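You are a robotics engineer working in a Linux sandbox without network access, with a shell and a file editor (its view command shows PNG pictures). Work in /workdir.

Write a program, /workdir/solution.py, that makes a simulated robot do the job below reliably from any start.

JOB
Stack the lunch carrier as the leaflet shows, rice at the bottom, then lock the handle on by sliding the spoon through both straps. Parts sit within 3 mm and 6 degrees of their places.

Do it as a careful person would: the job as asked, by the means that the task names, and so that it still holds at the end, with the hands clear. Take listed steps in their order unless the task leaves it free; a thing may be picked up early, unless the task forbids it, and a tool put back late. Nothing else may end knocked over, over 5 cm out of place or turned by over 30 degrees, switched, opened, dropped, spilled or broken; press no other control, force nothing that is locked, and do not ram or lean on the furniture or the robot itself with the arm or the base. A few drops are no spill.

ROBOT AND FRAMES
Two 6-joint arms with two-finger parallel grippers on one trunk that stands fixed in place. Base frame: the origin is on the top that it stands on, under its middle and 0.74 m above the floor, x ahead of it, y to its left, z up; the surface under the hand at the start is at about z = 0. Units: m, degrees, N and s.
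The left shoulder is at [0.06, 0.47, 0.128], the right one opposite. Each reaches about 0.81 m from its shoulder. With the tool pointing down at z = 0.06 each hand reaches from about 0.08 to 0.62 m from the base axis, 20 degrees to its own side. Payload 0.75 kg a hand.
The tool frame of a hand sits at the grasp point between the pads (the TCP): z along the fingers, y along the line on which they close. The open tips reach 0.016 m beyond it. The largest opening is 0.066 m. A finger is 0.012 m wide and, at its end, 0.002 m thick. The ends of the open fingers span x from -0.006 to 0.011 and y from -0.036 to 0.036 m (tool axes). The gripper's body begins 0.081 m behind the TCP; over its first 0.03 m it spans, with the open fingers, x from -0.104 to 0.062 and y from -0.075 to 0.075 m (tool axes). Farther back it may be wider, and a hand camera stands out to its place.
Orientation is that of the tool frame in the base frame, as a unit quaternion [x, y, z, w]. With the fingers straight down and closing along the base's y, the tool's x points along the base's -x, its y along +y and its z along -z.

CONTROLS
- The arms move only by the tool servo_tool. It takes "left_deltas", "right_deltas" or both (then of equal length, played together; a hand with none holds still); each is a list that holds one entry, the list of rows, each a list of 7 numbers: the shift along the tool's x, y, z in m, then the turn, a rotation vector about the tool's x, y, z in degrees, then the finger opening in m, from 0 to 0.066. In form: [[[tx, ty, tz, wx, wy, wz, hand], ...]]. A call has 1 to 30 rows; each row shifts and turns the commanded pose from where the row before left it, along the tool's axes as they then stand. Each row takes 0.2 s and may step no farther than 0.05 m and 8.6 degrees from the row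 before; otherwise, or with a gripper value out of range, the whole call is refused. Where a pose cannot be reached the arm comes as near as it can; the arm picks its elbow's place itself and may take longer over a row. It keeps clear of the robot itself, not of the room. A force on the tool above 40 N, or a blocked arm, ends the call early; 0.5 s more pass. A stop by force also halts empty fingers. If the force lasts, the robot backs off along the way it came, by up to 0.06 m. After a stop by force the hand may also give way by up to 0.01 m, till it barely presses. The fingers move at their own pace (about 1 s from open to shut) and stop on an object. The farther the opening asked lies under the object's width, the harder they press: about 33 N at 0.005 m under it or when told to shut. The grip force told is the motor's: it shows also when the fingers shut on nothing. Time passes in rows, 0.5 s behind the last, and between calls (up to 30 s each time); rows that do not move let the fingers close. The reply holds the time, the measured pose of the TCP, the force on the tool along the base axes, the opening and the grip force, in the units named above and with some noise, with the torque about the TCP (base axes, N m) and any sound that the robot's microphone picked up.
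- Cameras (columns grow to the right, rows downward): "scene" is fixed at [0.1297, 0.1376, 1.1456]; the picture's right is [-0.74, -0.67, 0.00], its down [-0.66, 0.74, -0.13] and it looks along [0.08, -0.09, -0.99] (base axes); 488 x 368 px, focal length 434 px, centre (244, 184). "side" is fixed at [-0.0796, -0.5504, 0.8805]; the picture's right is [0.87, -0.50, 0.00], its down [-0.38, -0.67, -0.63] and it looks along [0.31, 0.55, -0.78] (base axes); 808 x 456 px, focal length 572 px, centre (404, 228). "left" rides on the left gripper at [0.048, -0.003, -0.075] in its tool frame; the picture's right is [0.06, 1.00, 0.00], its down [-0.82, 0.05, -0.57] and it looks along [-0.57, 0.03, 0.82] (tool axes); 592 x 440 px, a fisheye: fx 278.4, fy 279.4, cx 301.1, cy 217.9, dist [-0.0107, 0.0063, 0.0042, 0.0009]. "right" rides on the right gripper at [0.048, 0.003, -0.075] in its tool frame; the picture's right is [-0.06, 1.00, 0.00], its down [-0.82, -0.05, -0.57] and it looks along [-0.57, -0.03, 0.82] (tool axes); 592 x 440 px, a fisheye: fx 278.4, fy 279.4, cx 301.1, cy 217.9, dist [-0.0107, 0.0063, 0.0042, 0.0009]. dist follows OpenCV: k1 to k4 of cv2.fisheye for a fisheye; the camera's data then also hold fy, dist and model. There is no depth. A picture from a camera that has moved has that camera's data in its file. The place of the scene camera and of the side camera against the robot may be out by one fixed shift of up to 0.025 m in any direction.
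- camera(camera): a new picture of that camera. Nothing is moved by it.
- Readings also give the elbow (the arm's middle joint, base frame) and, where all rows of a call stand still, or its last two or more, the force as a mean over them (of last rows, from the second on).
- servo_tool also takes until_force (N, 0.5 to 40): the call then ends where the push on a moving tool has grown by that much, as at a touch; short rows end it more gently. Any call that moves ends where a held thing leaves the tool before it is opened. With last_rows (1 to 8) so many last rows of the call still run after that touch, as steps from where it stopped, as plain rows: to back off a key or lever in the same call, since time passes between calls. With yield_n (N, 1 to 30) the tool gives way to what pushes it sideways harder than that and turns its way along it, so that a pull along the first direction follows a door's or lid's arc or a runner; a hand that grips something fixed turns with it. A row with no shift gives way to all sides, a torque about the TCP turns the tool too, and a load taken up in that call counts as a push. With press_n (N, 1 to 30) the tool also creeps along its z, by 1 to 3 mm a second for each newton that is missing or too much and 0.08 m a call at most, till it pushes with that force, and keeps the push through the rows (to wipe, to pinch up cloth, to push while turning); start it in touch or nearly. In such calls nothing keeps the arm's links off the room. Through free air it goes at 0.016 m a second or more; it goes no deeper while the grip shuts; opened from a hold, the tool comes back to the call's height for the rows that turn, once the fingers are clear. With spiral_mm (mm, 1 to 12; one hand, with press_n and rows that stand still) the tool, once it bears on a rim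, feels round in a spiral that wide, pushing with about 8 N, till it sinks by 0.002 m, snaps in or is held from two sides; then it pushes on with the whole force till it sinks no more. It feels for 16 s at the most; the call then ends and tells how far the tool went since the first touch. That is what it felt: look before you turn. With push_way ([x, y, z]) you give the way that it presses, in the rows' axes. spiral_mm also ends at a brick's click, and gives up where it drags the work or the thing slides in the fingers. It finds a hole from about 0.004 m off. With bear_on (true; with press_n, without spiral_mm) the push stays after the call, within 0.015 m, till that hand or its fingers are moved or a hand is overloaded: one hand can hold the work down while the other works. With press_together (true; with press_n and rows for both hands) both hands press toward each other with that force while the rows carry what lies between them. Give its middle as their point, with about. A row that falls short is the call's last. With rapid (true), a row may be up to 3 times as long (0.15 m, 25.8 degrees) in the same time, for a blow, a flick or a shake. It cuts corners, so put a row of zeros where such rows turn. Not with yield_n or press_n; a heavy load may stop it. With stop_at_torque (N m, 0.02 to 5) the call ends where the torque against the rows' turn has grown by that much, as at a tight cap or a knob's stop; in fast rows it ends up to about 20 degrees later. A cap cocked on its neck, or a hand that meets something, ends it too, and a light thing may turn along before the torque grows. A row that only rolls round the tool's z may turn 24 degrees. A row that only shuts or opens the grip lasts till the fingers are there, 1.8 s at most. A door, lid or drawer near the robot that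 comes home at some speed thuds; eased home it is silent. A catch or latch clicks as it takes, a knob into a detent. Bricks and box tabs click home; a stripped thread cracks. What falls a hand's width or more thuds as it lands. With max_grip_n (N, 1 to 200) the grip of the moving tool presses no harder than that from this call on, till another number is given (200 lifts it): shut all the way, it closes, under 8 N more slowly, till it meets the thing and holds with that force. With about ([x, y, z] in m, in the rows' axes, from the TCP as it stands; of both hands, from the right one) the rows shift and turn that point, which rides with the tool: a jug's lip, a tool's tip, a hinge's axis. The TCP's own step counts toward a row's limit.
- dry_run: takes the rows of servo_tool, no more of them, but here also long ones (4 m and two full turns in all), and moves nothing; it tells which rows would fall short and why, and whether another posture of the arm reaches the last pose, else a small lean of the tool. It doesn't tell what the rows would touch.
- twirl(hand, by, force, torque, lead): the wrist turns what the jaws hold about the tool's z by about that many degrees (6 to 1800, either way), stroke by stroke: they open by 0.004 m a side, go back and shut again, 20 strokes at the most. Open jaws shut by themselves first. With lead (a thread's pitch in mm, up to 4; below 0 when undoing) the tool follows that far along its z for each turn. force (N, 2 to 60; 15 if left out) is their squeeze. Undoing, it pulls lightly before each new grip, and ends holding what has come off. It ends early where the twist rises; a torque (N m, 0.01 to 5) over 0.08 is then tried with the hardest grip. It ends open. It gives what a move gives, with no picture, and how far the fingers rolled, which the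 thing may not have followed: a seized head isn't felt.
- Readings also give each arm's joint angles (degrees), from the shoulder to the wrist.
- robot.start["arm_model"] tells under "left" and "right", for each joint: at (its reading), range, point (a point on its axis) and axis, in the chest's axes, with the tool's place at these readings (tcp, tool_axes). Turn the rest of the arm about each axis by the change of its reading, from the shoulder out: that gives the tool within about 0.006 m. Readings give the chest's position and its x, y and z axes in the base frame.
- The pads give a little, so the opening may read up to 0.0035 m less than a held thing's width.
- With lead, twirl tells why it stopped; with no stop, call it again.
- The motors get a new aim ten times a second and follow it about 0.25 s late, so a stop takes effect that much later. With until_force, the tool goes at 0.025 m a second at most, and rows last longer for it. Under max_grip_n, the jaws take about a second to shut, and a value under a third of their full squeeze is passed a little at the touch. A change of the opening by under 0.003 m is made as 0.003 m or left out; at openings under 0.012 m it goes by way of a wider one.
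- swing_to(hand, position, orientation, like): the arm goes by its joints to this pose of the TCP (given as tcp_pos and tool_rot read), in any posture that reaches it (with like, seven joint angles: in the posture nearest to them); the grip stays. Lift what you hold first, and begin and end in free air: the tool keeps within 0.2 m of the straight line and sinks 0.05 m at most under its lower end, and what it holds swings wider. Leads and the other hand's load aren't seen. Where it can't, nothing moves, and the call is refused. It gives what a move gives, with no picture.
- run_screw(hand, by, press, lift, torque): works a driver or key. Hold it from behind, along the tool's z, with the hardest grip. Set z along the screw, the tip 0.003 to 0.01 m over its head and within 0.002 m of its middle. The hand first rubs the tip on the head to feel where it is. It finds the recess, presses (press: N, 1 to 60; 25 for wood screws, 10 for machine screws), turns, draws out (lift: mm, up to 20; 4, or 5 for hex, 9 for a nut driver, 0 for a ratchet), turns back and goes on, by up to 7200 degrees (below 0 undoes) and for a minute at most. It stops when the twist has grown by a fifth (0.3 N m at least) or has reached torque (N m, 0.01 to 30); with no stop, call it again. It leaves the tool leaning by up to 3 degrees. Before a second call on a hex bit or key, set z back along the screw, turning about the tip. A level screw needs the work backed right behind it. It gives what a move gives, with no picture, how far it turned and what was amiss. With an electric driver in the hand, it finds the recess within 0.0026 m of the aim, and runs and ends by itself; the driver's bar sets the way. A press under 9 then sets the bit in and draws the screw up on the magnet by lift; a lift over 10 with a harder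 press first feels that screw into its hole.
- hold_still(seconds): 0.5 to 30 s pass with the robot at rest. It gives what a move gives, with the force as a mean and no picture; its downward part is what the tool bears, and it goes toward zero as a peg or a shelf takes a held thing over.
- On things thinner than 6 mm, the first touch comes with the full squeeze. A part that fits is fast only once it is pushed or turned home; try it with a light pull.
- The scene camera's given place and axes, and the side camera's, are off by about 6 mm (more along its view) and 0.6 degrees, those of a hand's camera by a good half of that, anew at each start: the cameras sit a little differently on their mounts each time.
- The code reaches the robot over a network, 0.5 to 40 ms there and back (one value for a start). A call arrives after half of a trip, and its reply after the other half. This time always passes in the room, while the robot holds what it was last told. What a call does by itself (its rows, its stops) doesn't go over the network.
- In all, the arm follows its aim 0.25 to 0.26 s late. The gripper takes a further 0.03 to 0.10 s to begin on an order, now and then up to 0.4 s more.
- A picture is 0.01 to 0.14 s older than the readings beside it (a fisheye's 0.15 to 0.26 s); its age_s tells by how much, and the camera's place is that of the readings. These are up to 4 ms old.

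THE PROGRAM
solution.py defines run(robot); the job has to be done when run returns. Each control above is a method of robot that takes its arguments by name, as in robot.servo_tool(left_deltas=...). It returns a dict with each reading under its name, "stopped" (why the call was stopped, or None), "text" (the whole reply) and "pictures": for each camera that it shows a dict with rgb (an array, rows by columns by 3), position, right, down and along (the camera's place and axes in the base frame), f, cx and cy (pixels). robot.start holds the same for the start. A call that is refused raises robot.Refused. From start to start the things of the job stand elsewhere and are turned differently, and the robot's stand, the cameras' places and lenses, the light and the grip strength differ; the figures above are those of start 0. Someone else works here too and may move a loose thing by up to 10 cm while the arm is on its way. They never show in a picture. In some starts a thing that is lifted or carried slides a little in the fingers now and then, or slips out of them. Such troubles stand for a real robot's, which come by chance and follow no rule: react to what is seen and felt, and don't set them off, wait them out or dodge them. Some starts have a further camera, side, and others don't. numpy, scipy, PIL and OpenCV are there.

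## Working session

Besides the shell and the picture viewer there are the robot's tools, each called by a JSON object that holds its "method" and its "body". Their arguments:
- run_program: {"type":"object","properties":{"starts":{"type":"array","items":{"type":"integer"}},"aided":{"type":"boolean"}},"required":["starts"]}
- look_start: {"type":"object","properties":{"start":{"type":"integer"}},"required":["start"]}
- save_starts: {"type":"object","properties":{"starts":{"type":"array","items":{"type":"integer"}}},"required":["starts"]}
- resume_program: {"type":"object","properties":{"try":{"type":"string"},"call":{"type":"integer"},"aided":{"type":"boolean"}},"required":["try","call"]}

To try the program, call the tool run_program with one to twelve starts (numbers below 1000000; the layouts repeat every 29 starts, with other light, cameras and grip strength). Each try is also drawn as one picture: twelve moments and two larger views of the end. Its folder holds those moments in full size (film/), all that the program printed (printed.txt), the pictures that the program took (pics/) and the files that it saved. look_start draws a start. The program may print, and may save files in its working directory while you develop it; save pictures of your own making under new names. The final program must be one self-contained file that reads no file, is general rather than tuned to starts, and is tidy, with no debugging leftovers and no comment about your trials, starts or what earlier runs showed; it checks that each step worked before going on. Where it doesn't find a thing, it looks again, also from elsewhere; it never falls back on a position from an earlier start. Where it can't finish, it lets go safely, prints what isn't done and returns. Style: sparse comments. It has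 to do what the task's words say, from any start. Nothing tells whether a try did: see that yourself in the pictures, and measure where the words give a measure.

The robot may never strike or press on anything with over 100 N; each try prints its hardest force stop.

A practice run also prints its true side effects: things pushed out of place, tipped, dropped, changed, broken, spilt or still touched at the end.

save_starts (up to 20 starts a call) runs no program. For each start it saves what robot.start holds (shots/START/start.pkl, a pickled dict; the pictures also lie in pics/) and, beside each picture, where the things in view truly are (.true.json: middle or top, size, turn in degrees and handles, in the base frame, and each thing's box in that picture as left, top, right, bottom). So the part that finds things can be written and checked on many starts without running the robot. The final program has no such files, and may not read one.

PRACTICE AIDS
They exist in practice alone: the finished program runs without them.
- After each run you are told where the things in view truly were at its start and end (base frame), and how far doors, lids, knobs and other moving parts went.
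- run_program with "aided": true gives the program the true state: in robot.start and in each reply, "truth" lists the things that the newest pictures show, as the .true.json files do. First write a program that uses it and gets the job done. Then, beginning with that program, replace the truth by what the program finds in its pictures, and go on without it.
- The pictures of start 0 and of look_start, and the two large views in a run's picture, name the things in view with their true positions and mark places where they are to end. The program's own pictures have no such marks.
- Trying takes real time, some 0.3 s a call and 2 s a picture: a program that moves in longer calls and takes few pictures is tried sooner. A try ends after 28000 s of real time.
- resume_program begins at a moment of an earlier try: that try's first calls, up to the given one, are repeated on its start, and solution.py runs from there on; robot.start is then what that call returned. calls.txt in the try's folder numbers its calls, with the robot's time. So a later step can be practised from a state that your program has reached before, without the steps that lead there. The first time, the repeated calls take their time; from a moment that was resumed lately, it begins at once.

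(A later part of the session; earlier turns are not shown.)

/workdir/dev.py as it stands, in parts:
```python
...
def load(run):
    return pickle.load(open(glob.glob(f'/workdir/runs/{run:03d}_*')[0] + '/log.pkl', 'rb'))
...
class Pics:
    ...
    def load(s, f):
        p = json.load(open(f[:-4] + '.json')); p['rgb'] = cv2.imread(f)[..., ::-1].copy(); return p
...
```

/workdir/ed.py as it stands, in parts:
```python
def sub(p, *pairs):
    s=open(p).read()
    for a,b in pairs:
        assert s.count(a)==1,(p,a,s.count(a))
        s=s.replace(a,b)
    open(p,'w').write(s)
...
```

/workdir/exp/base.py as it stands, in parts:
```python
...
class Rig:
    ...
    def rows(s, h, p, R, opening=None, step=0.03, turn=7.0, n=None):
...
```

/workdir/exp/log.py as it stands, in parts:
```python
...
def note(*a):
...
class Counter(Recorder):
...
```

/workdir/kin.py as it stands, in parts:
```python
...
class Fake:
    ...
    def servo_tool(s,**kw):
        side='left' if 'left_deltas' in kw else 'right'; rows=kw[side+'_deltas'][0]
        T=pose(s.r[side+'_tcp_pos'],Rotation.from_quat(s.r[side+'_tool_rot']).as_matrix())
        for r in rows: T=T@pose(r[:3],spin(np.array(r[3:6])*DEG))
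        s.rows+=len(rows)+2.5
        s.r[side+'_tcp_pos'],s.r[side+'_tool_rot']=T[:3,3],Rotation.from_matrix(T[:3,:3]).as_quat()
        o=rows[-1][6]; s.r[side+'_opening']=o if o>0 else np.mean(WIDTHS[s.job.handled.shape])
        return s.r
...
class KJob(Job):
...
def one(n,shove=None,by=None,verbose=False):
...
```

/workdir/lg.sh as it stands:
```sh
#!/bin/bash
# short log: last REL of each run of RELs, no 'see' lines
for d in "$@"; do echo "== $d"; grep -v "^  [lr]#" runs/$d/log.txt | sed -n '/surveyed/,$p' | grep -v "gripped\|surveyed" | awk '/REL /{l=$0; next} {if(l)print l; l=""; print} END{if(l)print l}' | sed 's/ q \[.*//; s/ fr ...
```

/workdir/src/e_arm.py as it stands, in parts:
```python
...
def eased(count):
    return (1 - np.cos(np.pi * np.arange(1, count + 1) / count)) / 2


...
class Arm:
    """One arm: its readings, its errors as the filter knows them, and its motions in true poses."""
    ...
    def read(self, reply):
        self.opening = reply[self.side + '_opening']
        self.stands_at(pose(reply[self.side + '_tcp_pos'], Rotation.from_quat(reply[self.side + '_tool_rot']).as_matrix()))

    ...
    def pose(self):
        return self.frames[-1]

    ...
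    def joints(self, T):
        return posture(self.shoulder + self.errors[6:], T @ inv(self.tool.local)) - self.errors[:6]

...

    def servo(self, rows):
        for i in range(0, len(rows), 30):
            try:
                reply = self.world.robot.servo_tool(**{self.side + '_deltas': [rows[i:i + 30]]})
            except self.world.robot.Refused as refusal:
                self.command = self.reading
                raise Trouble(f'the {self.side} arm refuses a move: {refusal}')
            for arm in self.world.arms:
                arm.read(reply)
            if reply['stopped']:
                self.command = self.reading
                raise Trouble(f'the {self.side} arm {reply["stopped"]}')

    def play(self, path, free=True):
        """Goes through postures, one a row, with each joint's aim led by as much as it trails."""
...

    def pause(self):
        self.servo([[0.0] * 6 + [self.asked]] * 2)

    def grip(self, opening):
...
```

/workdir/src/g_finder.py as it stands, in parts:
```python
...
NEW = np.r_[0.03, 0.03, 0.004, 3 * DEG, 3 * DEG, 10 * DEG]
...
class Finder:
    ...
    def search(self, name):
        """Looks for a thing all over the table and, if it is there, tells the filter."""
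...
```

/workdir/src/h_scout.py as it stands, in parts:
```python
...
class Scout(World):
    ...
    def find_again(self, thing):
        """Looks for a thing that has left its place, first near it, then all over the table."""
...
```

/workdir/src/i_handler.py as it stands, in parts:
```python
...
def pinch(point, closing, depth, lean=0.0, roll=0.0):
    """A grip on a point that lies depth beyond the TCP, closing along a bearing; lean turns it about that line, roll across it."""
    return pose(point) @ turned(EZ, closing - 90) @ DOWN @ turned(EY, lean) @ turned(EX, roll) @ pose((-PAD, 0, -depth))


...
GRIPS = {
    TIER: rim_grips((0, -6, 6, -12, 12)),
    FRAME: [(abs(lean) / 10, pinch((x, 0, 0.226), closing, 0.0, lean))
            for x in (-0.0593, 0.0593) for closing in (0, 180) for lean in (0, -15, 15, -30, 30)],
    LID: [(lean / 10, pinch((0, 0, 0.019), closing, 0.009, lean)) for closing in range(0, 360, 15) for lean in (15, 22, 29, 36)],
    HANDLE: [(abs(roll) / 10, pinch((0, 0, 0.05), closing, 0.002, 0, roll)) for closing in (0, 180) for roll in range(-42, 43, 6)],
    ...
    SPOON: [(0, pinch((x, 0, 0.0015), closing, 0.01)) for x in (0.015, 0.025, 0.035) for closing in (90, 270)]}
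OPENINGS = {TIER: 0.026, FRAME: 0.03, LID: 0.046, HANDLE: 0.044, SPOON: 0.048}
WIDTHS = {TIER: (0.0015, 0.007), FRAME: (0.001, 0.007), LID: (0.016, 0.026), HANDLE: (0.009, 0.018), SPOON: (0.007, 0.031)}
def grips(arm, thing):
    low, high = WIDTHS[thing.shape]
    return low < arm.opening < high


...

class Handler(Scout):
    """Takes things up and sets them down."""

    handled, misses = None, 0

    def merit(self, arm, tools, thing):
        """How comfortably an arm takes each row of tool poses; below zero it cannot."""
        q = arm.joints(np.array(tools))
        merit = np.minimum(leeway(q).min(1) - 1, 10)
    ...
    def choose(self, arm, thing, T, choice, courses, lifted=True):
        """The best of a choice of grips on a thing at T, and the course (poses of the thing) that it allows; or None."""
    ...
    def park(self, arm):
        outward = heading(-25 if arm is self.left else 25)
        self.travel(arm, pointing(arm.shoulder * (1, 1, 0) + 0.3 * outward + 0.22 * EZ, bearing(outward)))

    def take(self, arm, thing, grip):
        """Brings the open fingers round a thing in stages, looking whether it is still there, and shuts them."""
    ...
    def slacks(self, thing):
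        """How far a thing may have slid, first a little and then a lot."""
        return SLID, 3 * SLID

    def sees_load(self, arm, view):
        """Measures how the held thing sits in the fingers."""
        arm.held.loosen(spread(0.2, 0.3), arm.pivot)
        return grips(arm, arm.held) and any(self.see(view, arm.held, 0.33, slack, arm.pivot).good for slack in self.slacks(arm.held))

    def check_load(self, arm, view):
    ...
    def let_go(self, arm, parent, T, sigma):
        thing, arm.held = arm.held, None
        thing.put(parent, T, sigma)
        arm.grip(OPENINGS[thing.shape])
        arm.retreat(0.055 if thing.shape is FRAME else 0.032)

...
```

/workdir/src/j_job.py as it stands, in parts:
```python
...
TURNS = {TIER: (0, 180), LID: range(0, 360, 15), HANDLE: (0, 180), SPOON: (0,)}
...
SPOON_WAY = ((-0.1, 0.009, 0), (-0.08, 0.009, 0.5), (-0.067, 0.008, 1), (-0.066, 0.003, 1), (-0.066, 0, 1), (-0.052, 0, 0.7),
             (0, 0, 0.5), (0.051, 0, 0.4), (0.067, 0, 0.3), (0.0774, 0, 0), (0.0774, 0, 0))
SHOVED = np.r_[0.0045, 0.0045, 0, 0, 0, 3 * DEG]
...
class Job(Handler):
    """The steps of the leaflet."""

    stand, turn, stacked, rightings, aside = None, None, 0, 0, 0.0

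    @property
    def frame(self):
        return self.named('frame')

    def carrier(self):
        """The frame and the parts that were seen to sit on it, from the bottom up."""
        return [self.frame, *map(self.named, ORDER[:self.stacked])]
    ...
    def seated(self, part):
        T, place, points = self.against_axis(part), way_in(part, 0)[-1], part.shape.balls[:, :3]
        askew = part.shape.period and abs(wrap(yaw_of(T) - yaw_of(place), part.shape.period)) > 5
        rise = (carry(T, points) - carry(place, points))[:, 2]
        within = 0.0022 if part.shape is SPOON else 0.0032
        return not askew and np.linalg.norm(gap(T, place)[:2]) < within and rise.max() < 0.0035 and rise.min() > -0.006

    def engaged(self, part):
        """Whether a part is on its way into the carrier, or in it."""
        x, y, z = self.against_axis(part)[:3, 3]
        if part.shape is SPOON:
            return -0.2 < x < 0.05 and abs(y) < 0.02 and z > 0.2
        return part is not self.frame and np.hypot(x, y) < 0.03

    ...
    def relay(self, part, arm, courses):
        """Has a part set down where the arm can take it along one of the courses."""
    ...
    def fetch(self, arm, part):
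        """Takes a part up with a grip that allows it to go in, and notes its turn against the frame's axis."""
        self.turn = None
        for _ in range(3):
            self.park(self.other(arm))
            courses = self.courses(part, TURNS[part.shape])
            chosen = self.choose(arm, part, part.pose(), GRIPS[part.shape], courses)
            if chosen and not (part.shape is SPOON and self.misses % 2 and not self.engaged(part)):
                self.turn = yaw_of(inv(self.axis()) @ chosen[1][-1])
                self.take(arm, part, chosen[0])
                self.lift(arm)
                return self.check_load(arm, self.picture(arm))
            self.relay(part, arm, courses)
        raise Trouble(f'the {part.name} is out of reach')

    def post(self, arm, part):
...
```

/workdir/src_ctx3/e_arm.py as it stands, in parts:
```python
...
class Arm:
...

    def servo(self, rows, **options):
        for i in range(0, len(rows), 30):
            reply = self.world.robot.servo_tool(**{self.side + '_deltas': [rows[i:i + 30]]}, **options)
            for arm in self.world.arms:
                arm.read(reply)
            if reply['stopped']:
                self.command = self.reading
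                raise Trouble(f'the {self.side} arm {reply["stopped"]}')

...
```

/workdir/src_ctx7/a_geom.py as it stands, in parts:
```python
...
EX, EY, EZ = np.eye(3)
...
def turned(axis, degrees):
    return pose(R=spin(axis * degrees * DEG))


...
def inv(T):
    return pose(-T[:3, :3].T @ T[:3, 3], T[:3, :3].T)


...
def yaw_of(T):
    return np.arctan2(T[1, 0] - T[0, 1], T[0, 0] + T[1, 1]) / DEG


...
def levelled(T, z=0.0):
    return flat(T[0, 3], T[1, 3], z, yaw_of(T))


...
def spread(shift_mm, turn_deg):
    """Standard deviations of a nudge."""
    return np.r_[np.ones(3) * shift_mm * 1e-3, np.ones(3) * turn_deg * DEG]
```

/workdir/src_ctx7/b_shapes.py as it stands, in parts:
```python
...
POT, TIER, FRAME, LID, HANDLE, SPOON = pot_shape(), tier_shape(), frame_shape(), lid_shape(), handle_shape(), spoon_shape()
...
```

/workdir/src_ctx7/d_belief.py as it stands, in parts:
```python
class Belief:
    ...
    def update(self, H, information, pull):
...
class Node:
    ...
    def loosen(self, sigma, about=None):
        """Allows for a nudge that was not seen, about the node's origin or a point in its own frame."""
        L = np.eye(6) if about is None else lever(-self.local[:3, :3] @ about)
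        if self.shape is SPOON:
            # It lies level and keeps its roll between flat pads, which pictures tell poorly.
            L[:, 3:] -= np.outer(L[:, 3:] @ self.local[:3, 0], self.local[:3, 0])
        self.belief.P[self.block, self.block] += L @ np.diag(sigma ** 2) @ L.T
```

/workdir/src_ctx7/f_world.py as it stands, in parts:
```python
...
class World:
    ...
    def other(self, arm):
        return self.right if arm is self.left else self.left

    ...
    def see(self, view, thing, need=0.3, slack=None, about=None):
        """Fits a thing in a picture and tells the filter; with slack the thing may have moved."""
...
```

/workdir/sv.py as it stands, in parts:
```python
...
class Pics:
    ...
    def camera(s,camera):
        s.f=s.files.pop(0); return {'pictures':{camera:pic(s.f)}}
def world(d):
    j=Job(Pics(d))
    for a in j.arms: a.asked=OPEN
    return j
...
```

```bash
cd /workdir && cat > t49.py <<'E'
import glob,re,collections
C=collections.Counter(); n=0
for d in sorted(glob.glob('runs/0[1-3]*_start*')):
    try: L=open(d+'/log.txt').read().splitlines()
    except FileNotFoundError: continue
    if not any('take spoon' in l for l in L): full=False
    else: full=True
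    n+=full; part=None; ev=[]
    for l in L:
        m=re.search(r'\] take (\w+)',l)
        if m: part=m[1]
        if 'FAULT' in l: break
        if 'STOP' in l and 'left the tool' in l: ev.append(part+':out')
        if 'TROUBLE' in l and ('not seen in the fingers' in l or 'turned in' in l): ev.append(part+':slid')
    if ev: print(d[5:],ev,open(d+'/printed.txt').read().strip().splitlines()[-1][:40] if open(d+'/printed.txt').read().strip() else ''); C.update(set(ev))
print(n,C)
E
python t49.py; for d in runs/021_* runs/025_* runs/026_* runs/033_*; do [ -f $d/printed.txt ] && { o=$(grep -v "stacked and locked" $d/printed.txt | sed 's/ stopped in row [0-9]* (.* hand): the held thing left.*/ OUT/; s/^the //' | cut -c1-45 | head -5 | tr '\n' ';'); [ -n "$o" ] && echo ${d:5} $o; }; done; cat exp/droop.py exp/slip.py; cat build.py
```

```text
010_start16 ['beetroot:out'] <run_path>.Trouble: the left arm stopped
010_start6 ['sambar:out'] <run_path>.Trouble: the right arm stoppe
014_start2 ['sambar:out'] the carrier is stacked and locked
014_start4 ['sambar:out'] the carrier is stacked and locked
015_start11 ['beans:out', 'handle:slid', 'handle:slid'] the carrier is stacked and locked
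017_start13 ['kootu:out'] the carrier is stacked and locked
017_start15 ['sambar:out', 'kootu:out'] the carrier is stacked and locked
018_start25 ['beetroot:out'] the carrier is stacked and locked
018_start26 ['beans:out', 'spoon:slid', 'spoon:slid', 'spoon:out'] not in place: spoon
023_start2904 ['sambar:out'] the carrier is stacked and locked
024_start2915 ['sambar:out', 'beans:out'] the carrier is stacked and locked
024_start2919 ['beetroot:out'] the carrier is stacked and locked
031_start2937 ['beans:out'] not in place: spoon
032_start2917 ['sambar:out', 'sambar:out'] not in place: spoon
032_start2935 ['rice:out'] not in place: spoon
032_start2937 ['rice:out'] the carrier is stacked and locked
67 Counter({'sambar:out': 7, 'beans:out': 4, 'beetroot:out': 3, 'kootu:out': 2, 'rice:out': 2, 'handle:slid': 1, 'spoon:slid': 1, 'spoon:out': 1})
021_start2900 rice is caught on its way in;rice is caught on its way in;a pose is out of the left arm's reach;a pose is out of the left arm's reach;a pose is out of the left arm's reach;
021_start2902 beetroot does not sit in its place;
021_start2903 handle does not go home;
021_start2904 not found: beetroot;not in place: rice, sambar, kootu, beans, bee;
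021_start2905 beans is not where it was;
021_start2906 rice is not where it was;
025_start2921 spoon is caught on its way in;spoon is caught on its way in;
025_start2922 beans is not where it was;
025_start2925 sambar is not where it was;
025_start2926 left arm OUT;
025_start2928 beans is not where it was;
025_start2946 spoon is caught on its way in;
026_start2932 kootu is not where it was;right arm OUT;
026_start2934 left arm OUT;
026_start2935 a pose is out of the right arm's reach;a pose is out of the right arm's reach;
026_start2937 carrier is not where it was;frame is not found again;frame is not found again;left arm OUT;carrier is not where it was;
026_start2938 right arm OUT;right arm OUT;lid is caught on its way in;
026_start2939 left arm OUT;left arm OUT;
026_start2940 left arm OUT;
026_start2942 spoon does not line up;right arm stopped in row 6 (right hand): the ;right arm stopped in row 5 (right hand): the ;right arm stopped in row 4 (right hand): the ;right arm stopped in row 4 (right hand): the ;
033_start2949 beans is caught on its way in;
033_start2950 left arm OUT;beans is not seen in the fingers;left arm OUT;
033_start2951 handle is not where it was;
033_start2952 left arm OUT;left arm OUT;
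033_start2954 sambar is not where it was;
033_start2955 rice is caught on its way in;handle is not where it was;
033_start2956 spoon has turned in the fingers;spoon has turned in the fingers;spoon has turned in the fingers;
# dev only: the test weakens the grip on the spoon, first at the pick and then on high
DR = {'grips': 0, 'weak': False, 'was': None}
WEAK = float(np.random.default_rng().choice([4, 6]))
_servo = Arm.servo
def limit(s, n):
    r = s.world.robot.servo_tool(right_deltas=[[[0.0] * 6 + [s.asked]] * 2], max_grip_n=n); DR['weak'] = n < 200; note('FAULT grip', n, r['right_finger_force'])
def servo(s, rows):
    if s.side == 'right':
        t = s.held and s.held.name
        if t == 'spoon' and DR['was'] != t: DR['grips'] += 1
        DR['was'] = t
        if t == 'spoon' and not DR['weak'] and (DR['grips'] == 1 or DR['grips'] == 2 and s.reading[2, 3] > .2): limit(s, WEAK)
        if DR['weak'] and t is None and s.asked > 0: limit(s, 200)
    return _servo(s, rows)
Arm.servo = servo
# dev only: the test itself opens the fingers on the spoon early in its carry, twice
FR = np.random.default_rng(); LEFT = [2]
_servo2 = Arm.servo
def servo2(s, rows):
    t = s.held
    if t and t.name == 'spoon' and LEFT[0] and len(rows) > 11 and 0.05 < s.reading[2, 3] < .1 and s.opening > .027 and not DR['weak'] and s.load_tilt() < 7:
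        LEFT[0] -= 1; k = int(FR.integers(4, 8))
        _servo2(s, rows[:k]); _servo2(s, [[0.0] * 6 + [min(OPEN, s.opening + .02)]] * 3); _servo2(s, [[0.0] * 7] * 3)
        note('FAULT slip', s.reading[:3, 3].round(3)); s.command = s.reading
        raise Trouble('test drop')
    return _servo2(s, rows)
Arm.servo = servo2
_init2 = Job.__init__
def init2(s, r):
    _init2(s, r)
    if FR.random() < .3: LEFT[0] = 0
    else: DR['grips'] = 9
Job.__init__ = init2
import glob, sys
src=''.join(open(f).read() for f in sorted(glob.glob('/workdir/src/*.py')))
for extra in sys.argv[1:]: src+='\n\n'+open(f'/workdir/exp/{extra}.py').read()
open('/workdir/solution.py','w').write(src)
compile(src,'solution.py','exec'); print(len(src.splitlines()),'lines')
```

```bash
cd /workdir && cp -r src src_ctx8 && cat ed.py && python - <<'E'
from ed import sub
sub('src/j_job.py','(0.0774, 0, 0), (0.0774, 0, 0))','(0.0777, 0, 0), (0.0777, 0, 0))')
sub('src/j_job.py','within = 0.0022 if','within = 0.002 if')
sub('src/e_arm.py','''    def servo(self, rows):''','''    def servo(self, rows, **options):''')
sub('src/e_arm.py',"""servo_tool(**{self.side + '_deltas': [rows[i:i + 30]]})""","""servo_tool(**{self.side + '_deltas': [rows[i:i + 30]]}, **options)""")
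sub('src/e_arm.py','''    def pause(self):
        self.servo([[0.0] * 6 + [self.asked]] * 2)
''','''    def pause(self, **options):
        self.servo([[0.0] * 6 + [self.asked]] * 2, **options)
''')
sub('src/i_handler.py','''OPENINGS = {''','''TIP_GRIPS = [(0, pinch((-0.086, 0, 0.0015), closing, 0.01)) for closing in (90, 270)]
OPENINGS = {''')
sub('src/i_handler.py','''class Handler(Scout):''','''def somersault():
    """Shifts of the spoon's tip that raise it till the spoon hangs, tip that past the plumb line and lay it down end for end."""
    tip, length, lean = pose(-0.086 * EX), 0.186, 40
    way = [pose(t * (length + 0.01) * EZ) for t in eased(20)]
    way += [way[-1] @ turned(EY, t * lean) for t in eased(10)]
    way += [pose(length * (np.sin(a) * EX + np.cos(a) * EZ)) @ turned(EY, lean * np.cos(a)) for a in eased(40) * np.pi / 2]
    return tip @ np.array(way) @ inv(tip)


class Handler(Scout):''')
sub('src/i_handler.py','''        return grips(arm, arm.held) and any(self.see(view, arm.held, 0.33, slack, arm.pivot).good for slack in self.slacks(arm.held))
''','''        return grips(arm, load) and any(self.see(view, load, 0.33, slack, arm.pivot).good for slack in self.slacks(load))
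''')
sub('src/i_handler.py','''        arm.held.loosen(spread(0.2, 0.3), arm.pivot)
''','''        load = arm.held
        load.loosen(spread(0.2, 0.3), arm.pivot)
''')
s=open('src/i_handler.py').read().rstrip('\n')+'''

    def turn_over(self, arm, spoon):
        """Lays the spoon on its other side, if there is room; lying hollow side down, its bowl gives no hold."""
        chosen = self.choose(arm, spoon, spoon.pose(), TIP_GRIPS, [spoon.pose() @ somersault()])
        note('turn over', bool(chosen))
        if not chosen:
            return
        self.take(arm, spoon, chosen[0])
        home = levelled(spoon.home, spoon.home[2, 3])
        try:
            arm.pause(max_grip_n=3)
            arm.play(arm.joints(home @ somersault() @ arm.grasp), free=False)
        finally:
            arm.pause(max_grip_n=200)
        self.let_go(arm, None, home @ turned(EZ, 180), NEW)
        self.find_again(spoon)
'''
open('src/i_handler.py','w').write(s)
sub('src/j_job.py','''    stand, turn, stacked, rightings, aside = None, None, 0, 0, 0.0''','''    stand, turn, stacked, fumbles, rightings, aside = None, None, 0, 0, 0, 0.0''')
sub('src/j_job.py','''        self.turn = None
        for _ in range(3):
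            self.park(self.other(arm))
            courses = self.courses(part, TURNS[part.shape])
            chosen = self.choose(arm, part, part.pose(), GRIPS[part.shape], courses)
            if chosen and not (part.shape is SPOON and self.misses % 2 and not self.engaged(part)):
''','''        self.turn = None
        if part.shape is SPOON and self.misses % 2 and not self.engaged(part):
            self.relay(part, arm, self.courses(part, TURNS[SPOON]))
            self.fumbles += 1
            if self.fumbles % 2 == 0:
                self.park(self.other(arm))
                self.turn_over(arm, part)
        for _ in range(3):
            self.park(self.other(arm))
            courses = self.courses(part, TURNS[part.shape])
            chosen = self.choose(arm, part, part.pose(), GRIPS[part.shape], courses)
            if chosen:
''')
E
cat exp/log.py | head -70; cat > exp/flip.py <<'E'
# dev only: the test itself turns the spoon upside down before it is fetched
_fetch = Job.fetch; FL = [1]
def fetch(s, arm, part):
    if part.shape is SPOON and FL[0]:
        s.relay(part, arm, s.courses(part, TURNS[SPOON])); s.park(s.left); FL[0] = 0
        note('FAULT flip'); s.turn_over(arm, part); note('FAULT flipped')
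    return _fetch(s, arm, part)
Job.fetch = fetch
_servo3 = Arm.servo; WEAKLY = [False]
def servo3(s, rows, **o):
    if o: WEAKLY[0] = o['max_grip_n'] < 100
    if not WEAKLY[0] or o: return _servo3(s, rows, **o)
    for i in range(0, len(rows), 10):
        _servo3(s, rows[i:i + 10]); s.world.robot.camera(camera='right'); note('weak', i, s.reading[:3, 3].round(3), s.opening)
        try: s.world.robot.camera(camera='side')
        except Exception: pass
Arm.servo = servo3
E
python build.py rec log flip; cat kall.sh
```

```text
def sub(p, *pairs):
    s=open(p).read()
    for a,b in pairs:
        assert s.count(a)==1,(p,a,s.count(a))
        s=s.replace(a,b)
    open(p,'w').write(s)
def cut(p,a,b,new):
    s=open(p).read(); i=s.index(a); j=s.index(b,i) if b else len(s); open(p,'w').write(s[:i]+new+s[j:])
import os, sys, traceback
LOG = open('log.txt', 'w'); REC = []; MOVES = []; HV = []; JOB = []
def tilt_of(T): return np.arccos(np.clip(T[2, 2], -1, 1)) / DEG
_init = Job.__init__
def init(s, r): _init(s, r); JOB.append(s)
Job.__init__ = init
def truth_of(name):
    c = [t for k, t in REC[0].truth.items() if name in k]
    return c[0] if len(c) == 1 else None
def note(*a):
    if not REC: return
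    r = REC[0]; s = ' '.join(map(str, a)) if a[0] not in ('see', 'move') else ''
    if a[0] == 'move':
        arm, before, path, way, free = a[1:]
        MOVES.append(dict(n=r.n, side=arm.side, before=before, goal=path[-1], rows=len(path), way=way, free=free, q=arm.q, cmd=posture(arm.shoulder, arm.command), held=arm.held and arm.held.name, text=r.last['text'], force=r.last[arm.side + '_wrist_force']))
        return
    if a[0] == 'see':
        v, t, f = a[1:]
        if t.name == 'fingers' and f.share > .45: return
        s = f"  {v.arm.side[0]}#{v.__dict__.setdefault('n', r.n)} {t.name} s{f.share:.2f} e{f.extent:.0f} u{f.surprise:.0f} d{np.linalg.norm(f.shift[:3])*1000:.1f}/{np.linalg.norm(f.shift[3:])/DEG:.1f}{' JUMP' if f.jumped else ''}"
        v.__dict__.setdefault('fits', []).append((t.shape, f.T, v.T, list(v.screens)))
        if v.n == r.n: draw(v)
        if False:
            HV.append(dict(n=r.n, side=v.arm.side, T=v.T, f=v.f, c=v.c, k=v.k, image=cv2.imencode('.png', v.image.round().clip(0, 255).astype(np.uint8))[1], clear=cv2.imencode('.png', v.clear)[1], balls=v.balls,
                           things={x.name: x.pose() for x in JOB[0].things}, fit=f.T, held=t.parent is JOB[0].right.tool, truth=truth_of('handle'), frame=truth_of('frame'), stacked=JOB[0].stacked))
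    elif a[0] == 'rel':
        t, fr = a[1:]; u, w = truth_of(t.name), truth_of('frame'); E = inv(levelled(fr.pose())) @ t.pose()
        h = u['size'][2] / 2 - (0.0043 if t.shape is SPOON else 0) if u else 0
        s = f"REL {t.name} est {(carry(E, (0, 0, h)) * 1000).round(1).tolist()} y{wrap(yaw_of(E), 180):.1f} t{tilt_of(E):.1f}"
        if u and w:
            F = flat(*w['centre'][:2], 0, yaw_of(fr.pose()) + wrap(w['yaw'] - yaw_of(fr.pose()), 180))
            s += f" true {(carry(inv(F), u['centre']) * 1000).round(1).tolist()} y{wrap(u['yaw'] - w['yaw'], 180):.0f} t{u['tilt']} frame t{w['tilt']} err{((fr.pose()[:2, 3] - w['centre'][:2]) * 1000).round().tolist()}"
    LOG.write((s if a[0] == 'see' else f'[{r.n} {r.last["time_s"] if r.__dict__.get("last") else 0:.0f}s] ' + s).replace(', ', ',') + '\n'); LOG.flush()
def draw(v):
    im = cv2.resize(np.ascontiguousarray(v.image[..., ::-1].clip(0, 255).astype(np.uint8)), None, fx=2, fy=2, interpolation=cv2.INTER_CUBIC); keep = v.T, v.screens
    for shape, T, v.T, v.screens in v.fits:
        for x, y in (v.pixels(carry(T, v.outline(shape, T, 4.0)[:, :3])) + .5) * 2 - .5:
            cv2.circle(im, (int(x * 16), int(y * 16)), 14, (0, 255, 255), -1, cv2.LINE_AA, 4)
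    v.T, v.screens = keep; cv2.imwrite(f'fit_{v.n:03d}.jpg', im)
class Counter(Recorder):
    def __getattr__(s, name):
        def call(**kw):
            r = getattr(s.robot, name)(**kw); s.n += 1; s.note(r)
            if name != 'camera': s.last = r
            if r.get('stopped'): note('STOP', r['stopped'])
            return r
        return call
_run = run
def run(robot):
    REC.append(Counter(robot)); t0 = time.time()
    try: _run(REC[0])
    except Exception: note(traceback.format_exc()); print(traceback.format_exc()[-600:])
    pickle.dump(MOVES, open('moves.pkl', 'wb')); pickle.dump({k: v for k, v in robot.start.items() if k != 'pictures'}, open('start.pkl', 'wb'))
    note('end real', round(time.time() - t0), 'cpu', round(time.process_time()))
1925 lines
#!/bin/bash
cd /workdir; export OMP_NUM_THREADS=1 OPENBLAS_NUM_THREADS=1
python kin.py $(seq 0 2 28) > /tmp/k1.txt 2>&1 &  python kin.py $(seq 1 2 28) > /tmp/k2.txt 2>&1; wait
cat /tmp/k1.txt /tmp/k2.txt | grep "^[0-9]" | sort -n | sed 's/ pics[0-9]*//; s/ rows[0-9]*s//; s/fram:l rice:l//; s/lid:r hand:r spoo:r//; s/koot:l bean:l beet:l//; s/\[0\.\([0-9]*\) *\(-\?\)0\.\([0-9 ]*\)\]/\1,\2\3/' | cut -c1-170Traceback (most recent call last):
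  File "<stdin>", line 2, in <module>
  File "/workdir/ed.py", line 3, in sub
    for a,b in pairs:
        ^^^
ValueError: too many values to unpack (expected 2)
```

```bash
cd /workdir && diff -r src src_ctx8 && python - <<'E'
import ed
def sub(p,a,b): ed.sub(p,(a,b))
sub('src/j_job.py','(0.0774, 0, 0), (0.0774, 0, 0))','(0.0777, 0, 0), (0.0777, 0, 0))')
sub('src/j_job.py','within = 0.0022 if','within = 0.002 if')
sub('src/e_arm.py','''    def servo(self, rows):''','''    def servo(self, rows, **options):''')
sub('src/e_arm.py',"""servo_tool(**{self.side + '_deltas': [rows[i:i + 30]]})""","""servo_tool(**{self.side + '_deltas': [rows[i:i + 30]]}, **options)""")
sub('src/e_arm.py','''    def pause(self):
        self.servo([[0.0] * 6 + [self.asked]] * 2)
''','''    def pause(self, **options):
        self.servo([[0.0] * 6 + [self.asked]] * 2, **options)
''')
sub('src/i_handler.py','''OPENINGS = {''','''TIP_GRIPS = [(0, pinch((-0.086, 0, 0.0015), closing, 0.01)) for closing in (90, 270)]
OPENINGS = {''')
sub('src/i_handler.py','''class Handler(Scout):''','''def somersault():
    """Moves of the spoon's tip that raise it till the spoon hangs, swing that past the plumb line and lay it down end for end."""
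    tip, length, lean = pose(-0.086 * EX), 0.186, 40
    way = [pose(t * (length + 0.01) * EZ) for t in eased(20)]
    way += [way[-1] @ turned(EY, t * lean) for t in eased(10)]
    way += [pose(length * (np.sin(a) * EX + np.cos(a) * EZ)) @ turned(EY, lean * np.cos(a)) for a in eased(40) * np.pi / 2]
    return tip @ np.array(way) @ inv(tip)


class Handler(Scout):''')
sub('src/i_handler.py','''        return grips(arm, arm.held) and any(self.see(view, arm.held, 0.33, slack, arm.pivot).good for slack in self.slacks(arm.held))
''','''        return grips(arm, load) and any(self.see(view, load, 0.33, slack, arm.pivot).good for slack in self.slacks(load))
''')
sub('src/i_handler.py','''        arm.held.loosen(spread(0.2, 0.3), arm.pivot)
''','''        load = arm.held
        load.loosen(spread(0.2, 0.3), arm.pivot)
''')
s=open('src/i_handler.py').read().rstrip('\n')+'''

    def turn_over(self, arm, spoon):
        """Lays the spoon on its other side, if there is room; lying hollow side down, its bowl gives no hold."""
        chosen = self.choose(arm, spoon, spoon.pose(), TIP_GRIPS, [spoon.pose() @ somersault()])
        note('turn over', bool(chosen))
        if not chosen:
            return
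        self.take(arm, spoon, chosen[0])
        home = levelled(spoon.home, spoon.home[2, 3])
        try:
            arm.pause(max_grip_n=3)
            arm.play(arm.joints(home @ somersault() @ arm.grasp), free=False)
        finally:
            arm.pause(max_grip_n=200)
        self.let_go(arm, None, home @ turned(EZ, 180), NEW)
        self.find_again(spoon)
'''
open('src/i_handler.py','w').write(s)
sub('src/j_job.py','''    stand, turn, stacked, rightings, aside = None, None, 0, 0, 0.0''','''    stand, turn, stacked, fumbles, rightings, aside = None, None, 0, 0, 0, 0.0''')
sub('src/j_job.py','''        self.turn = None
        for _ in range(3):
            self.park(self.other(arm))
            courses = self.courses(part, TURNS[part.shape])
            chosen = self.choose(arm, part, part.pose(), GRIPS[part.shape], courses)
            if chosen and not (part.shape is SPOON and self.misses % 2 and not self.engaged(part)):
''','''        self.turn = None
        if part.shape is SPOON and self.misses % 2 and not self.engaged(part):
            self.relay(part, arm, self.courses(part, TURNS[SPOON]))
            self.fumbles += 1
            if self.fumbles % 2 == 0:
                self.park(self.other(arm))
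                self.turn_over(arm, part)
        for _ in range(3):
            self.park(self.other(arm))
            courses = self.courses(part, TURNS[part.shape])
            chosen = self.choose(arm, part, part.pose(), GRIPS[part.shape], courses)
            if chosen:
''')
E
cat kin.py
```

```text
from dev import *
import dev, traceback
class Fake:
    Refused=RuntimeError
    def __init__(s,n):
        s.start=pickle.load(open(f'shots/{n}/start.pkl','rb')); s.r=dict(s.start); s.r['stopped']=None; s.rows=0; s.job=None; s.worst=1; s.truth={}
        for f in glob.glob(f'shots/{n}/pics/*.true.json'):
            j=json.load(open(f))
            for t in (j if isinstance(j,list) else j['things']): s.truth[t['name']+('' if 'board' not in t['name'] else ' L' if t['centre'][1]>0 else ' R')]=t
    def servo_tool(s,**kw):
        side='left' if 'left_deltas' in kw else 'right'; rows=kw[side+'_deltas'][0]
        T=pose(s.r[side+'_tcp_pos'],Rotation.from_quat(s.r[side+'_tool_rot']).as_matrix())
        for r in rows: T=T@pose(r[:3],spin(np.array(r[3:6])*DEG))
        s.rows+=len(rows)+2.5
        s.r[side+'_tcp_pos'],s.r[side+'_tool_rot']=T[:3,3],Rotation.from_matrix(T[:3,:3]).as_quat()
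        o=rows[-1][6]; s.r[side+'_opening']=o if o>0 else np.mean(WIDTHS[s.job.handled.shape])
        return s.r
Lag.expect=lambda s,t: np.zeros(6)
Lag.learn=lambda s,t,l: None
class OK: good=True; jumped=False; share=.6; extent=200; surprise=0; shift=np.zeros(6); found=np.ones(3)*50; shown=np.ones(3)*80
class KJob(Job):
    def picture(s,arm):
        s.pics+=1; v=arm.blank; v.arm=arm; v.T=arm.camera.pose(); return v
    def see(s,view,thing,*a,**k): return OK
    def find_again(s,thing): thing.put(None,s.was[thing.name],BUILT)
    def take(s,arm,thing,g): s.was={thing.name:thing.pose()}; return super().take(arm,thing,g)
    def survey(s):
        s.pics=0; s.robot.job=s
        for a in s.arms: a.grip(OPEN); a.glide(pointing((*a.tool.pose()[:2,3],.3),0,20,bearing(a.tool.pose()[:3,3]-a.shoulder)))
        for n in SHAPES:
            k={'board':'board L','other board':'board R'}.get(n,n); c=[t for m,t in s.robot.truth.items() if k in m]
            if not c: raise KeyError(n)
            T=true_pose(c[0])
            if n==s.robot.shove: T=pose(s.robot.by)@T
            s.add(n,SHAPES[n],T,BUILT)
NOWAY=[]
_p=Route.postures
def postures(s,pace):
    t=time.time(); p=_p(s,pace)
    if p is not None:
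        r=s.world.room(s.arm,p)
        if r.min()<min(r[0],r[-1],.016)-.003: dev.note(f'tight{r.min()*1000:.0f}')
    else: dev.note("noway"); NOWAY.append((s,s.arm.q.copy(),s.joints(s.ends)))
    if time.time()-t>4: dev.note(f'slow{time.time()-t:.0f}')
    return p
Route.postures=postures
def one(n,shove=None,by=None,verbose=False):
    log=[]
    def note(*a):
        if a[0]=='TROUBLE' and sum('TROUBLE' in l for l in log)>1: raise KeyError
        if a[0] in('rel','see','gripped','move','centred'): return
        log.append(f'{a[1][:4]}:{a[2][0]}' if a[0]=='take' and not verbose else ' '.join(map(str,a)))
    dev.note=note; r=Fake(n); r.shove,r.by=shove,by; t=time.time(); j=KJob(r)
    try: j.do(); j.leave(); res='ok' if j.stacked==8 else 'FAIL'
    except Exception as e: res='FAIL '+repr(e)+' '+'>'.join(f.name for f in traceback.extract_tb(e.__traceback__)[2:])
    F=j.named('frame')
    print(n,res,f'{time.time()-t:.0f}s rows{r.rows*.2:.0f}s pics{j.pics}',F and F.pose()[:2,3].round(2),('\n' if verbose else ' ').join(log[1:]),flush=True); return j
if __name__=='__main__':
    for n in sys.argv[1:]: one(int(n))
```

```bash
cd /workdir && export OMP_NUM_THREADS=1 OPENBLAS_NUM_THREADS=1 && cat > t50.py <<'E'
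from kin import *
import kin
_f=KJob.fetch
def fetch(s,arm,part):
    if part.shape is SPOON and not getattr(s,'fl',0):
        s.fl=1
        for k in range(3):
            s.relay(part,arm,s.courses(part,TURNS[SPOON])); s.park(s.left)
            dev.note('at',part.pose()[:3,3].round(2).tolist(),round(yaw_of(part.pose())))
            s.turn_over(arm,part)
    return _f(s,arm,part)
KJob.fetch=fetch
_g=KJob.find_again
KJob.find_again=lambda s,t: None if t.shape is SPOON else _g(s,t)
for n in sys.argv[1:]: one(int(n))
E
(python t50.py 0 3 6 9 > /tmp/a.txt & python t50.py 13 17 21 27 > /tmp/b.txt; wait); cat /tmp/a.txt /tmp/b.txt | sed 's/ rows.*hand:r//'
```

```text
0 ok 15s spoo:r at [0.32, -0.24, 0.01] 161 turn over True spoo:r spoo:r at [0.3, -0.22, 0.01] 106 turn over True spoo:r spoo:r at [0.3, -0.23, 0.01] -15 turn over True spoo:r spoo:r
3 ok 13s spoo:r at [0.33, -0.24, 0.01] 130 turn over True spoo:r spoo:r at [0.33, -0.24, 0.01] -50 turn over True spoo:r spoo:r at [0.31, -0.24, 0.01] -77 turn over True spoo:r spoo:r
6 ok 19s spoo:r at [0.32, -0.24, 0.01] -49 turn over True spoo:r spoo:r at [0.32, -0.23, 0.01] 103 turn over True spoo:r spoo:r at [0.32, -0.23, 0.01] -47 turn over True spoo:r spoo:r
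9 ok 18s spoo:r at [0.33, -0.24, 0.01] 160 turn over True spoo:r spoo:r at [0.31, -0.22, 0.01] -75 turn over True spoo:r spoo:r at [0.31, -0.22, 0.01] -15 turn over True spoo:r spoo:r
13 ok 18s spoo:r at [0.32, -0.24, 0.01] -48 turn over True spoo:r spoo:r at [0.32, -0.23, 0.01] -17 turn over True spoo:r spoo:r at [0.32, -0.22, 0.01] 134 turn over True spoo:r spoo:r
17 ok 19s spoo:r at [0.33, -0.24, 0.01] 100 turn over True spoo:r spoo:r at [0.33, -0.24, 0.01] 130 turn over True spoo:r spoo:r at [0.32, -0.23, 0.01] 103 turn over True spoo:r spoo:r
21 ok 21s spoo:r at [0.31, -0.21, 0.01] -134 turn over True spoo:r spoo:r at [0.32, -0.24, 0.01] -79 turn over True spoo:r spoo:r at [0.32, -0.24, 0.01] 161 turn over True spoo:r spoo:r
27 ok 15s spoo:r at [0.32, -0.22, 0.01] -76 turn over True spoo:r spoo:r at [0.31, -0.24, 0.01] 133 turn over True spoo:r spoo:r at [0.32, -0.23, 0.01] -47 turn over True spoo:r spoo:r
```

```bash
cd /workdir && python build.py rec log flip
```

```text
1958 lines
```

{"method": "run_program", "body": {"starts": [2947,2948,2943,2944], "aided": true}}

```text
start 2947: the program ran to its end; ended at 1325 s after 768 calls; force stops 0; side effects: none; picture: runs/034_start2947/film.png
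truly, at the start (base frame, m): carrier frame middle [0.333, 0.097, 0.124], turned -72.0 degrees; rice tier middle [0.412, 0.276, 0.031], turned -87.0 degrees; sambar tier middle [0.222, -0.1, 0.031], turned -6.0 degrees; kootu tier middle [0.285, 0.452, 0.031], turned -125.0 degrees; beans tier middle [0.23, 0.269, 0.031], turned 120.0 degrees; beetroot tier middle [0.476, 0.499, 0.029], turned 154.0 degrees; carrier lid middle [0.265, -0.338, 0.02], turned -16.0 degrees; carrier handle middle [0.361, -0.072, 0.037], turned 98.0 degrees; locking spoon middle [0.449, -0.228, 0.019], turned -88.0 degrees; draining board middle [0.34, -0.194, 0.01], turned -88.0 degrees; lunch carrier leaflet middle [0.615, 0.158, 0.133], turned -84.0 degrees; draining board middle [0.336, 0.352, 0.004], turned -87.0 degrees
truly, at the end (base frame, m): carrier frame middle [0.269, 0.044, 0.124], turned -114.0 degrees; rice tier middle [0.269, 0.043, 0.027], turned -114.0 degrees; sambar tier middle [0.27, 0.044, 0.067], turned -114.0 degrees; kootu tier middle [0.269, 0.044, 0.107], turned 66.0 degrees; beans tier middle [0.269, 0.043, 0.147], turned -114.0 degrees; beetroot tier middle [0.269, 0.043, 0.187], turned -114.0 degrees; carrier lid middle [0.269, 0.044, 0.216], turned 63.0 degrees; carrier handle middle [0.269, 0.045, 0.258], turned 66.0 degrees; locking spoon middle [0.258, 0.024, 0.231], turned -114.0 degrees; draining board middle [0.336, 0.352, 0.004], turned -87.0 degrees; draining board middle [0.369, -0.159, 0.01], turned -82.0 degrees; lunch carrier leaflet middle [0.615, 0.158, 0.133], turned -84.0 degrees
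the kootu is not where it was
the fingers have missed the spoon
the fingers have missed the spoon
the spoon has turned in the fingers
the carrier is stacked and locked

start 2948: the program ran to its end; ended at 880 s after 489 calls; force stops 0; side effects: none; picture: runs/034_start2948/film.png
truly, at the start (base frame, m): carrier frame middle [0.247, 0.076, 0.124], turned 98.0 degrees; rice tier middle [0.407, 0.255, 0.031], turned -90.0 degrees; sambar tier middle [0.206, -0.079, 0.03], turned 179.0 degrees; kootu tier middle [0.26, 0.444, 0.031], turned -44.0 degrees; beans tier middle [0.236, 0.246, 0.031], turned 58.0 degrees; beetroot tier middle [0.476, 0.482, 0.03], turned 37.0 degrees; carrier lid middle [0.26, -0.314, 0.02], turned 93.0 degrees; carrier handle middle [0.385, -0.115, 0.037], turned -90.0 degrees; locking spoon middle [0.453, -0.222, 0.019], turned -90.0 degrees; lunch carrier leaflet middle [0.614, 0.119, 0.133], turned -94.0 degrees; draining board middle [0.345, -0.185, 0.01], turned -90.0 degrees; draining board middle [0.335, 0.335, 0.004], turned -90.0 degrees
truly, at the end (base frame, m): carrier frame middle [0.281, 0.053, 0.124], turned 66.0 degrees; rice tier middle [0.281, 0.052, 0.027], turned -114.0 degrees; sambar tier middle [0.282, 0.051, 0.067], turned -113.0 degrees; kootu tier middle [0.282, 0.051, 0.107], turned 66.0 degrees; beans tier middle [0.281, 0.051, 0.147], turned -114.0 degrees; beetroot tier middle [0.281, 0.051, 0.187], turned -114.0 degrees; carrier lid middle [0.281, 0.052, 0.216], turned 42.0 degrees; carrier handle middle [0.281, 0.052, 0.258], turned -113.0 degrees; locking spoon middle [0.271, 0.033, 0.231], turned -113.0 degrees; draining board middle [0.335, 0.335, 0.004], turned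 -90.0 degrees; draining board middle [0.345, -0.185, 0.01], turned -90.0 degrees; lunch carrier leaflet middle [0.614, 0.119, 0.133], turned -94.0 degrees
the carrier is stacked and locked

start 2943: the program ran to its end; ended at 1641 s after 890 calls; force stops 1, the hardest at 41 N; side effects: none; picture: runs/034_start2943/film.png
truly, at the start (base frame, m): carrier frame middle [0.272, 0.084, 0.124], turned 111.0 degrees; rice tier middle [0.417, 0.265, 0.031], turned -90.0 degrees; sambar tier middle [0.283, -0.088, 0.031], turned -94.0 degrees; kootu tier middle [0.239, 0.505, 0.03], turned 24.0 degrees; beans tier middle [0.196, 0.263, 0.029], turned 89.0 degrees; beetroot tier middle [0.463, 0.434, 0.031], turned 65.0 degrees; carrier lid middle [0.24, -0.251, 0.02], turned 56.0 degrees; carrier handle middle [0.394, -0.106, 0.037], turned -94.0 degrees; locking spoon middle [0.455, -0.218, 0.019], turned -94.0 degrees; lunch carrier leaflet middle [0.625, 0.097, 0.133], turned -86.0 degrees; draining board middle [0.349, -0.173, 0.01], turned -94.0 degrees; draining board middle [0.345, 0.345, 0.004], turned -90.0 degrees
truly, at the end (base frame, m): carrier frame middle [0.28, 0.071, 0.124], turned 68.0 degrees; rice tier middle [0.28, 0.071, 0.027], turned -112.0 degrees; sambar tier middle [0.28, 0.07, 0.067], turned -112.0 degrees; kootu tier middle [0.281, 0.069, 0.107], turned 68.0 degrees; beans tier middle [0.28, 0.069, 0.147], turned -112.0 degrees; beetroot tier middle [0.28, 0.07, 0.187], turned 68.0 degrees; carrier lid middle [0.28, 0.071, 0.216], turned 154.0 degrees; carrier handle middle [0.279, 0.071, 0.258], turned -112.0 degrees; locking spoon middle [0.272, 0.049, 0.231], turned -112.0 degrees; draining board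 middle [0.345, 0.345, 0.004], turned -90.0 degrees; draining board middle [0.391, -0.137, 0.01], turned -86.0 degrees; lunch carrier leaflet middle [0.625, 0.097, 0.133], turned -86.0 degrees
the fingers have missed the spoon
the fingers have missed the spoon
the right arm stopped in row 1 (right hand): the force on the tool passed its limit at 41 N (the readings are from after the stop); the commanded pose is now the measured one
the spoon is out of reach
the spoon is not seen in the fingers
the spoon is not seen in the fingers
the spoon is out of reach
the fingers have missed the spoon
the fingers have missed the spoon
the carrier is stacked and locked

start 2944: the program ran to its end; ended at 1179 s after 673 calls; force stops 0; side effects: none; picture: runs/034_start2944/film.png
truly, at the start (base frame, m): carrier frame middle [0.251, 0.074, 0.124], turned 24.0 degrees; rice tier middle [0.412, 0.242, 0.031], turned -105.0 degrees; sambar tier middle [0.225, -0.143, 0.031], turned -178.0 degrees; kootu tier middle [0.309, 0.511, 0.03], turned -6.0 degrees; beans tier middle [0.26, 0.272, 0.031], turned -92.0 degrees; beetroot tier middle [0.481, 0.469, 0.03], turned -87.0 degrees; carrier lid middle [0.357, -0.345, 0.02], turned 8.0 degrees; carrier handle middle [0.369, -0.12, 0.037], turned -82.0 degrees; locking spoon middle [0.452, -0.216, 0.019], turned -82.0 degrees; draining board middle [0.34, -0.195, 0.01], turned -82.0 degrees; lunch carrier leaflet middle [0.639, 0.102, 0.133], turned -91.0 degrees; draining board middle [0.334, 0.35, 0.004], turned -92.0 degrees
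truly, at the end (base frame, m): carrier frame middle [0.289, 0.039, 0.124], turned 67.0 degrees; rice tier middle [0.288, 0.038, 0.027], turned -113.0 degrees; sambar tier middle [0.289, 0.038, 0.067], turned 67.0 degrees; kootu tier middle [0.289, 0.037, 0.107], turned 66.0 degrees; beans tier middle [0.289, 0.038, 0.147], turned 67.0 degrees; beetroot tier middle [0.288, 0.039, 0.187], turned 67.0 degrees; carrier lid middle [0.286, 0.039, 0.216], turned 1.0 degrees; carrier handle middle [0.288, 0.039, 0.258], turned -113.0 degrees; locking spoon middle [0.279, 0.017, 0.231], turned -113.0 degrees; draining board middle [0.334, 0.35, 0.004], turned -92.0 degrees; draining board middle [0.386, -0.166, 0.01], turned -83.0 degrees; lunch carrier leaflet middle [0.639, 0.102, 0.133], turned -91.0 degrees
the left arm stopped in row 18 (left hand): the held thing left the tool; the commanded pose is now the measured one
the fingers have missed the spoon
the fingers have missed the spoon
the carrier is stacked and locked
```

```bash
cd /workdir && for s in 2944 2943 2948; do ./lg.sh 034_start$s | sed -n '/take spoon/,$p' | grep -v "weak\|REL\|centred" | cut -c1-90; done; ls runs/034_start2944/pics | tail -3; grep -c side runs/034_start29*/calls.txt; for d in runs/034_*; do ls $d/pics | grep -c side.png; done; cat exp/rec.py
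```

```text
[406 763s] take spoon right
[424 795s] FAULT flip
[424 795s] turn over True
[424 795s] take spoon right
[470 845s] search spoon [0.52,0.52,0.45]
[470 845s] FAULT flipped
[471 851s] take spoon right
[479 863s] TROUBLE the fingers have missed the spoon
[492 887s] search spoon [0.52,0.51,0.47]
[494 902s] take spoon right
[510 928s] take spoon right
[521 942s] TROUBLE the fingers have missed the spoon
[534 962s] search spoon [0.55,0.54,0.49]
[536 979s] take spoon right
[552 1009s] turn over True
[552 1009s] take spoon right
[597 1064s] search spoon [0.66,0.64,0.6]
[598 1074s] take spoon right
[673 1180s] end real 1316 cpu 262
[345 658s] take spoon right
[364 694s] FAULT flip
[364 694s] turn over True
[364 694s] take spoon right
[408 744s] search spoon [0.72,0.72,0.72]
[408 744s] FAULT flipped
[409 755s] take spoon right
[418 775s] TROUBLE the fingers have missed the spoon
[431 796s] search spoon [0.7,0.69,0.68]
[433 815s] take spoon right
[449 844s] take spoon right
[462 866s] TROUBLE the fingers have missed the spoon
[475 888s] search spoon [0.54,0.5,0.24]
[478 904s] take spoon right
[495 940s] turn over False
[496 941s] take spoon right
[506 959s] STOP stopped in row 1 (right hand): the force on the tool passed its limit at 4
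[506 959s] TROUBLE the right arm stopped in row 1 (right hand): the force on the tool pass
[519 981s] search spoon [0.32,0.32,0.31]
[522 1000s] TROUBLE the spoon is out of reach
[533 1017s] search spoon [0.45,0.29,0.29]
[534 1031s] take spoon right
[545 1058s] TROUBLE the spoon is not seen in the fingers
[557 1081s] search spoon [0.52,0.45,0.4]
[558 1099s] take spoon right
[568 1120s] TROUBLE the spoon is not seen in the fingers
[580 1138s] search spoon [0.34,0.34,0.34]
[583 1156s] TROUBLE the spoon is out of reach
[594 1176s] search spoon [0.35,0.32,0.29]
[595 1188s] take spoon right
[604 1209s] TROUBLE the fingers have missed the spoon
[617 1231s] search spoon [0.52,0.51,0.35]
[619 1251s] take spoon right
[636 1285s] take spoon right
[645 1297s] TROUBLE the fingers have missed the spoon
[658 1318s] search spoon [0.65,0.65,0.64]
[661 1340s] take spoon right
[678 1371s] turn over True
[678 1371s] take spoon right
[724 1430s] search spoon [0.73,0.72,0.72]
[725 1440s] take spoon right
[890 1641s] end real 1844 cpu 372
[351 671s] take spoon right
[369 705s] FAULT flip
[369 705s] turn over False
[369 705s] FAULT flipped
[370 706s] take spoon right
[453 818s] take handle right
[489 880s] end real 1049 cpu 207
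721_right.png
722_left.json
722_left.png
runs/034_start2943/calls.txt:0
runs/034_start2944/calls.txt:0
runs/034_start2947/calls.txt:0
runs/034_start2948/calls.txt:0
17
17
17
1
import pickle, time
np.set_printoptions(precision=4, suppress=True, linewidth=200)
class Recorder:
    def __init__(s, robot):
        s.robot = robot; s.start = robot.start; s.Refused = robot.Refused; s.calls = []; s.truth = {}; s.n = 0
        s.note(robot.start)
    def note(s, r):
        for t in r.get('truth', []): s.truth[t['name'] + ('' if 'board' not in t['name'] else ' L' if t['centre'][1] > 0 else ' R')] = t
    def __getattr__(s, name):
        def call(**kw):
            r = getattr(s.robot, name)(**kw); s.n += 1; s.note(r); s.last = r if name != 'camera' else s.__dict__.get('last')
            k = dict(r)
            if r.get('pictures'): k['pictures'] = {c: dict(p, rgb=cv2.imencode('.png', p['rgb'])[1]) for c, p in r['pictures'].items()}
            s.calls.append((name, kw, k)); return r
        return call
    def save(s): pickle.dump({'start': s.start, 'calls': s.calls}, open('rec.pkl', 'wb'))
```

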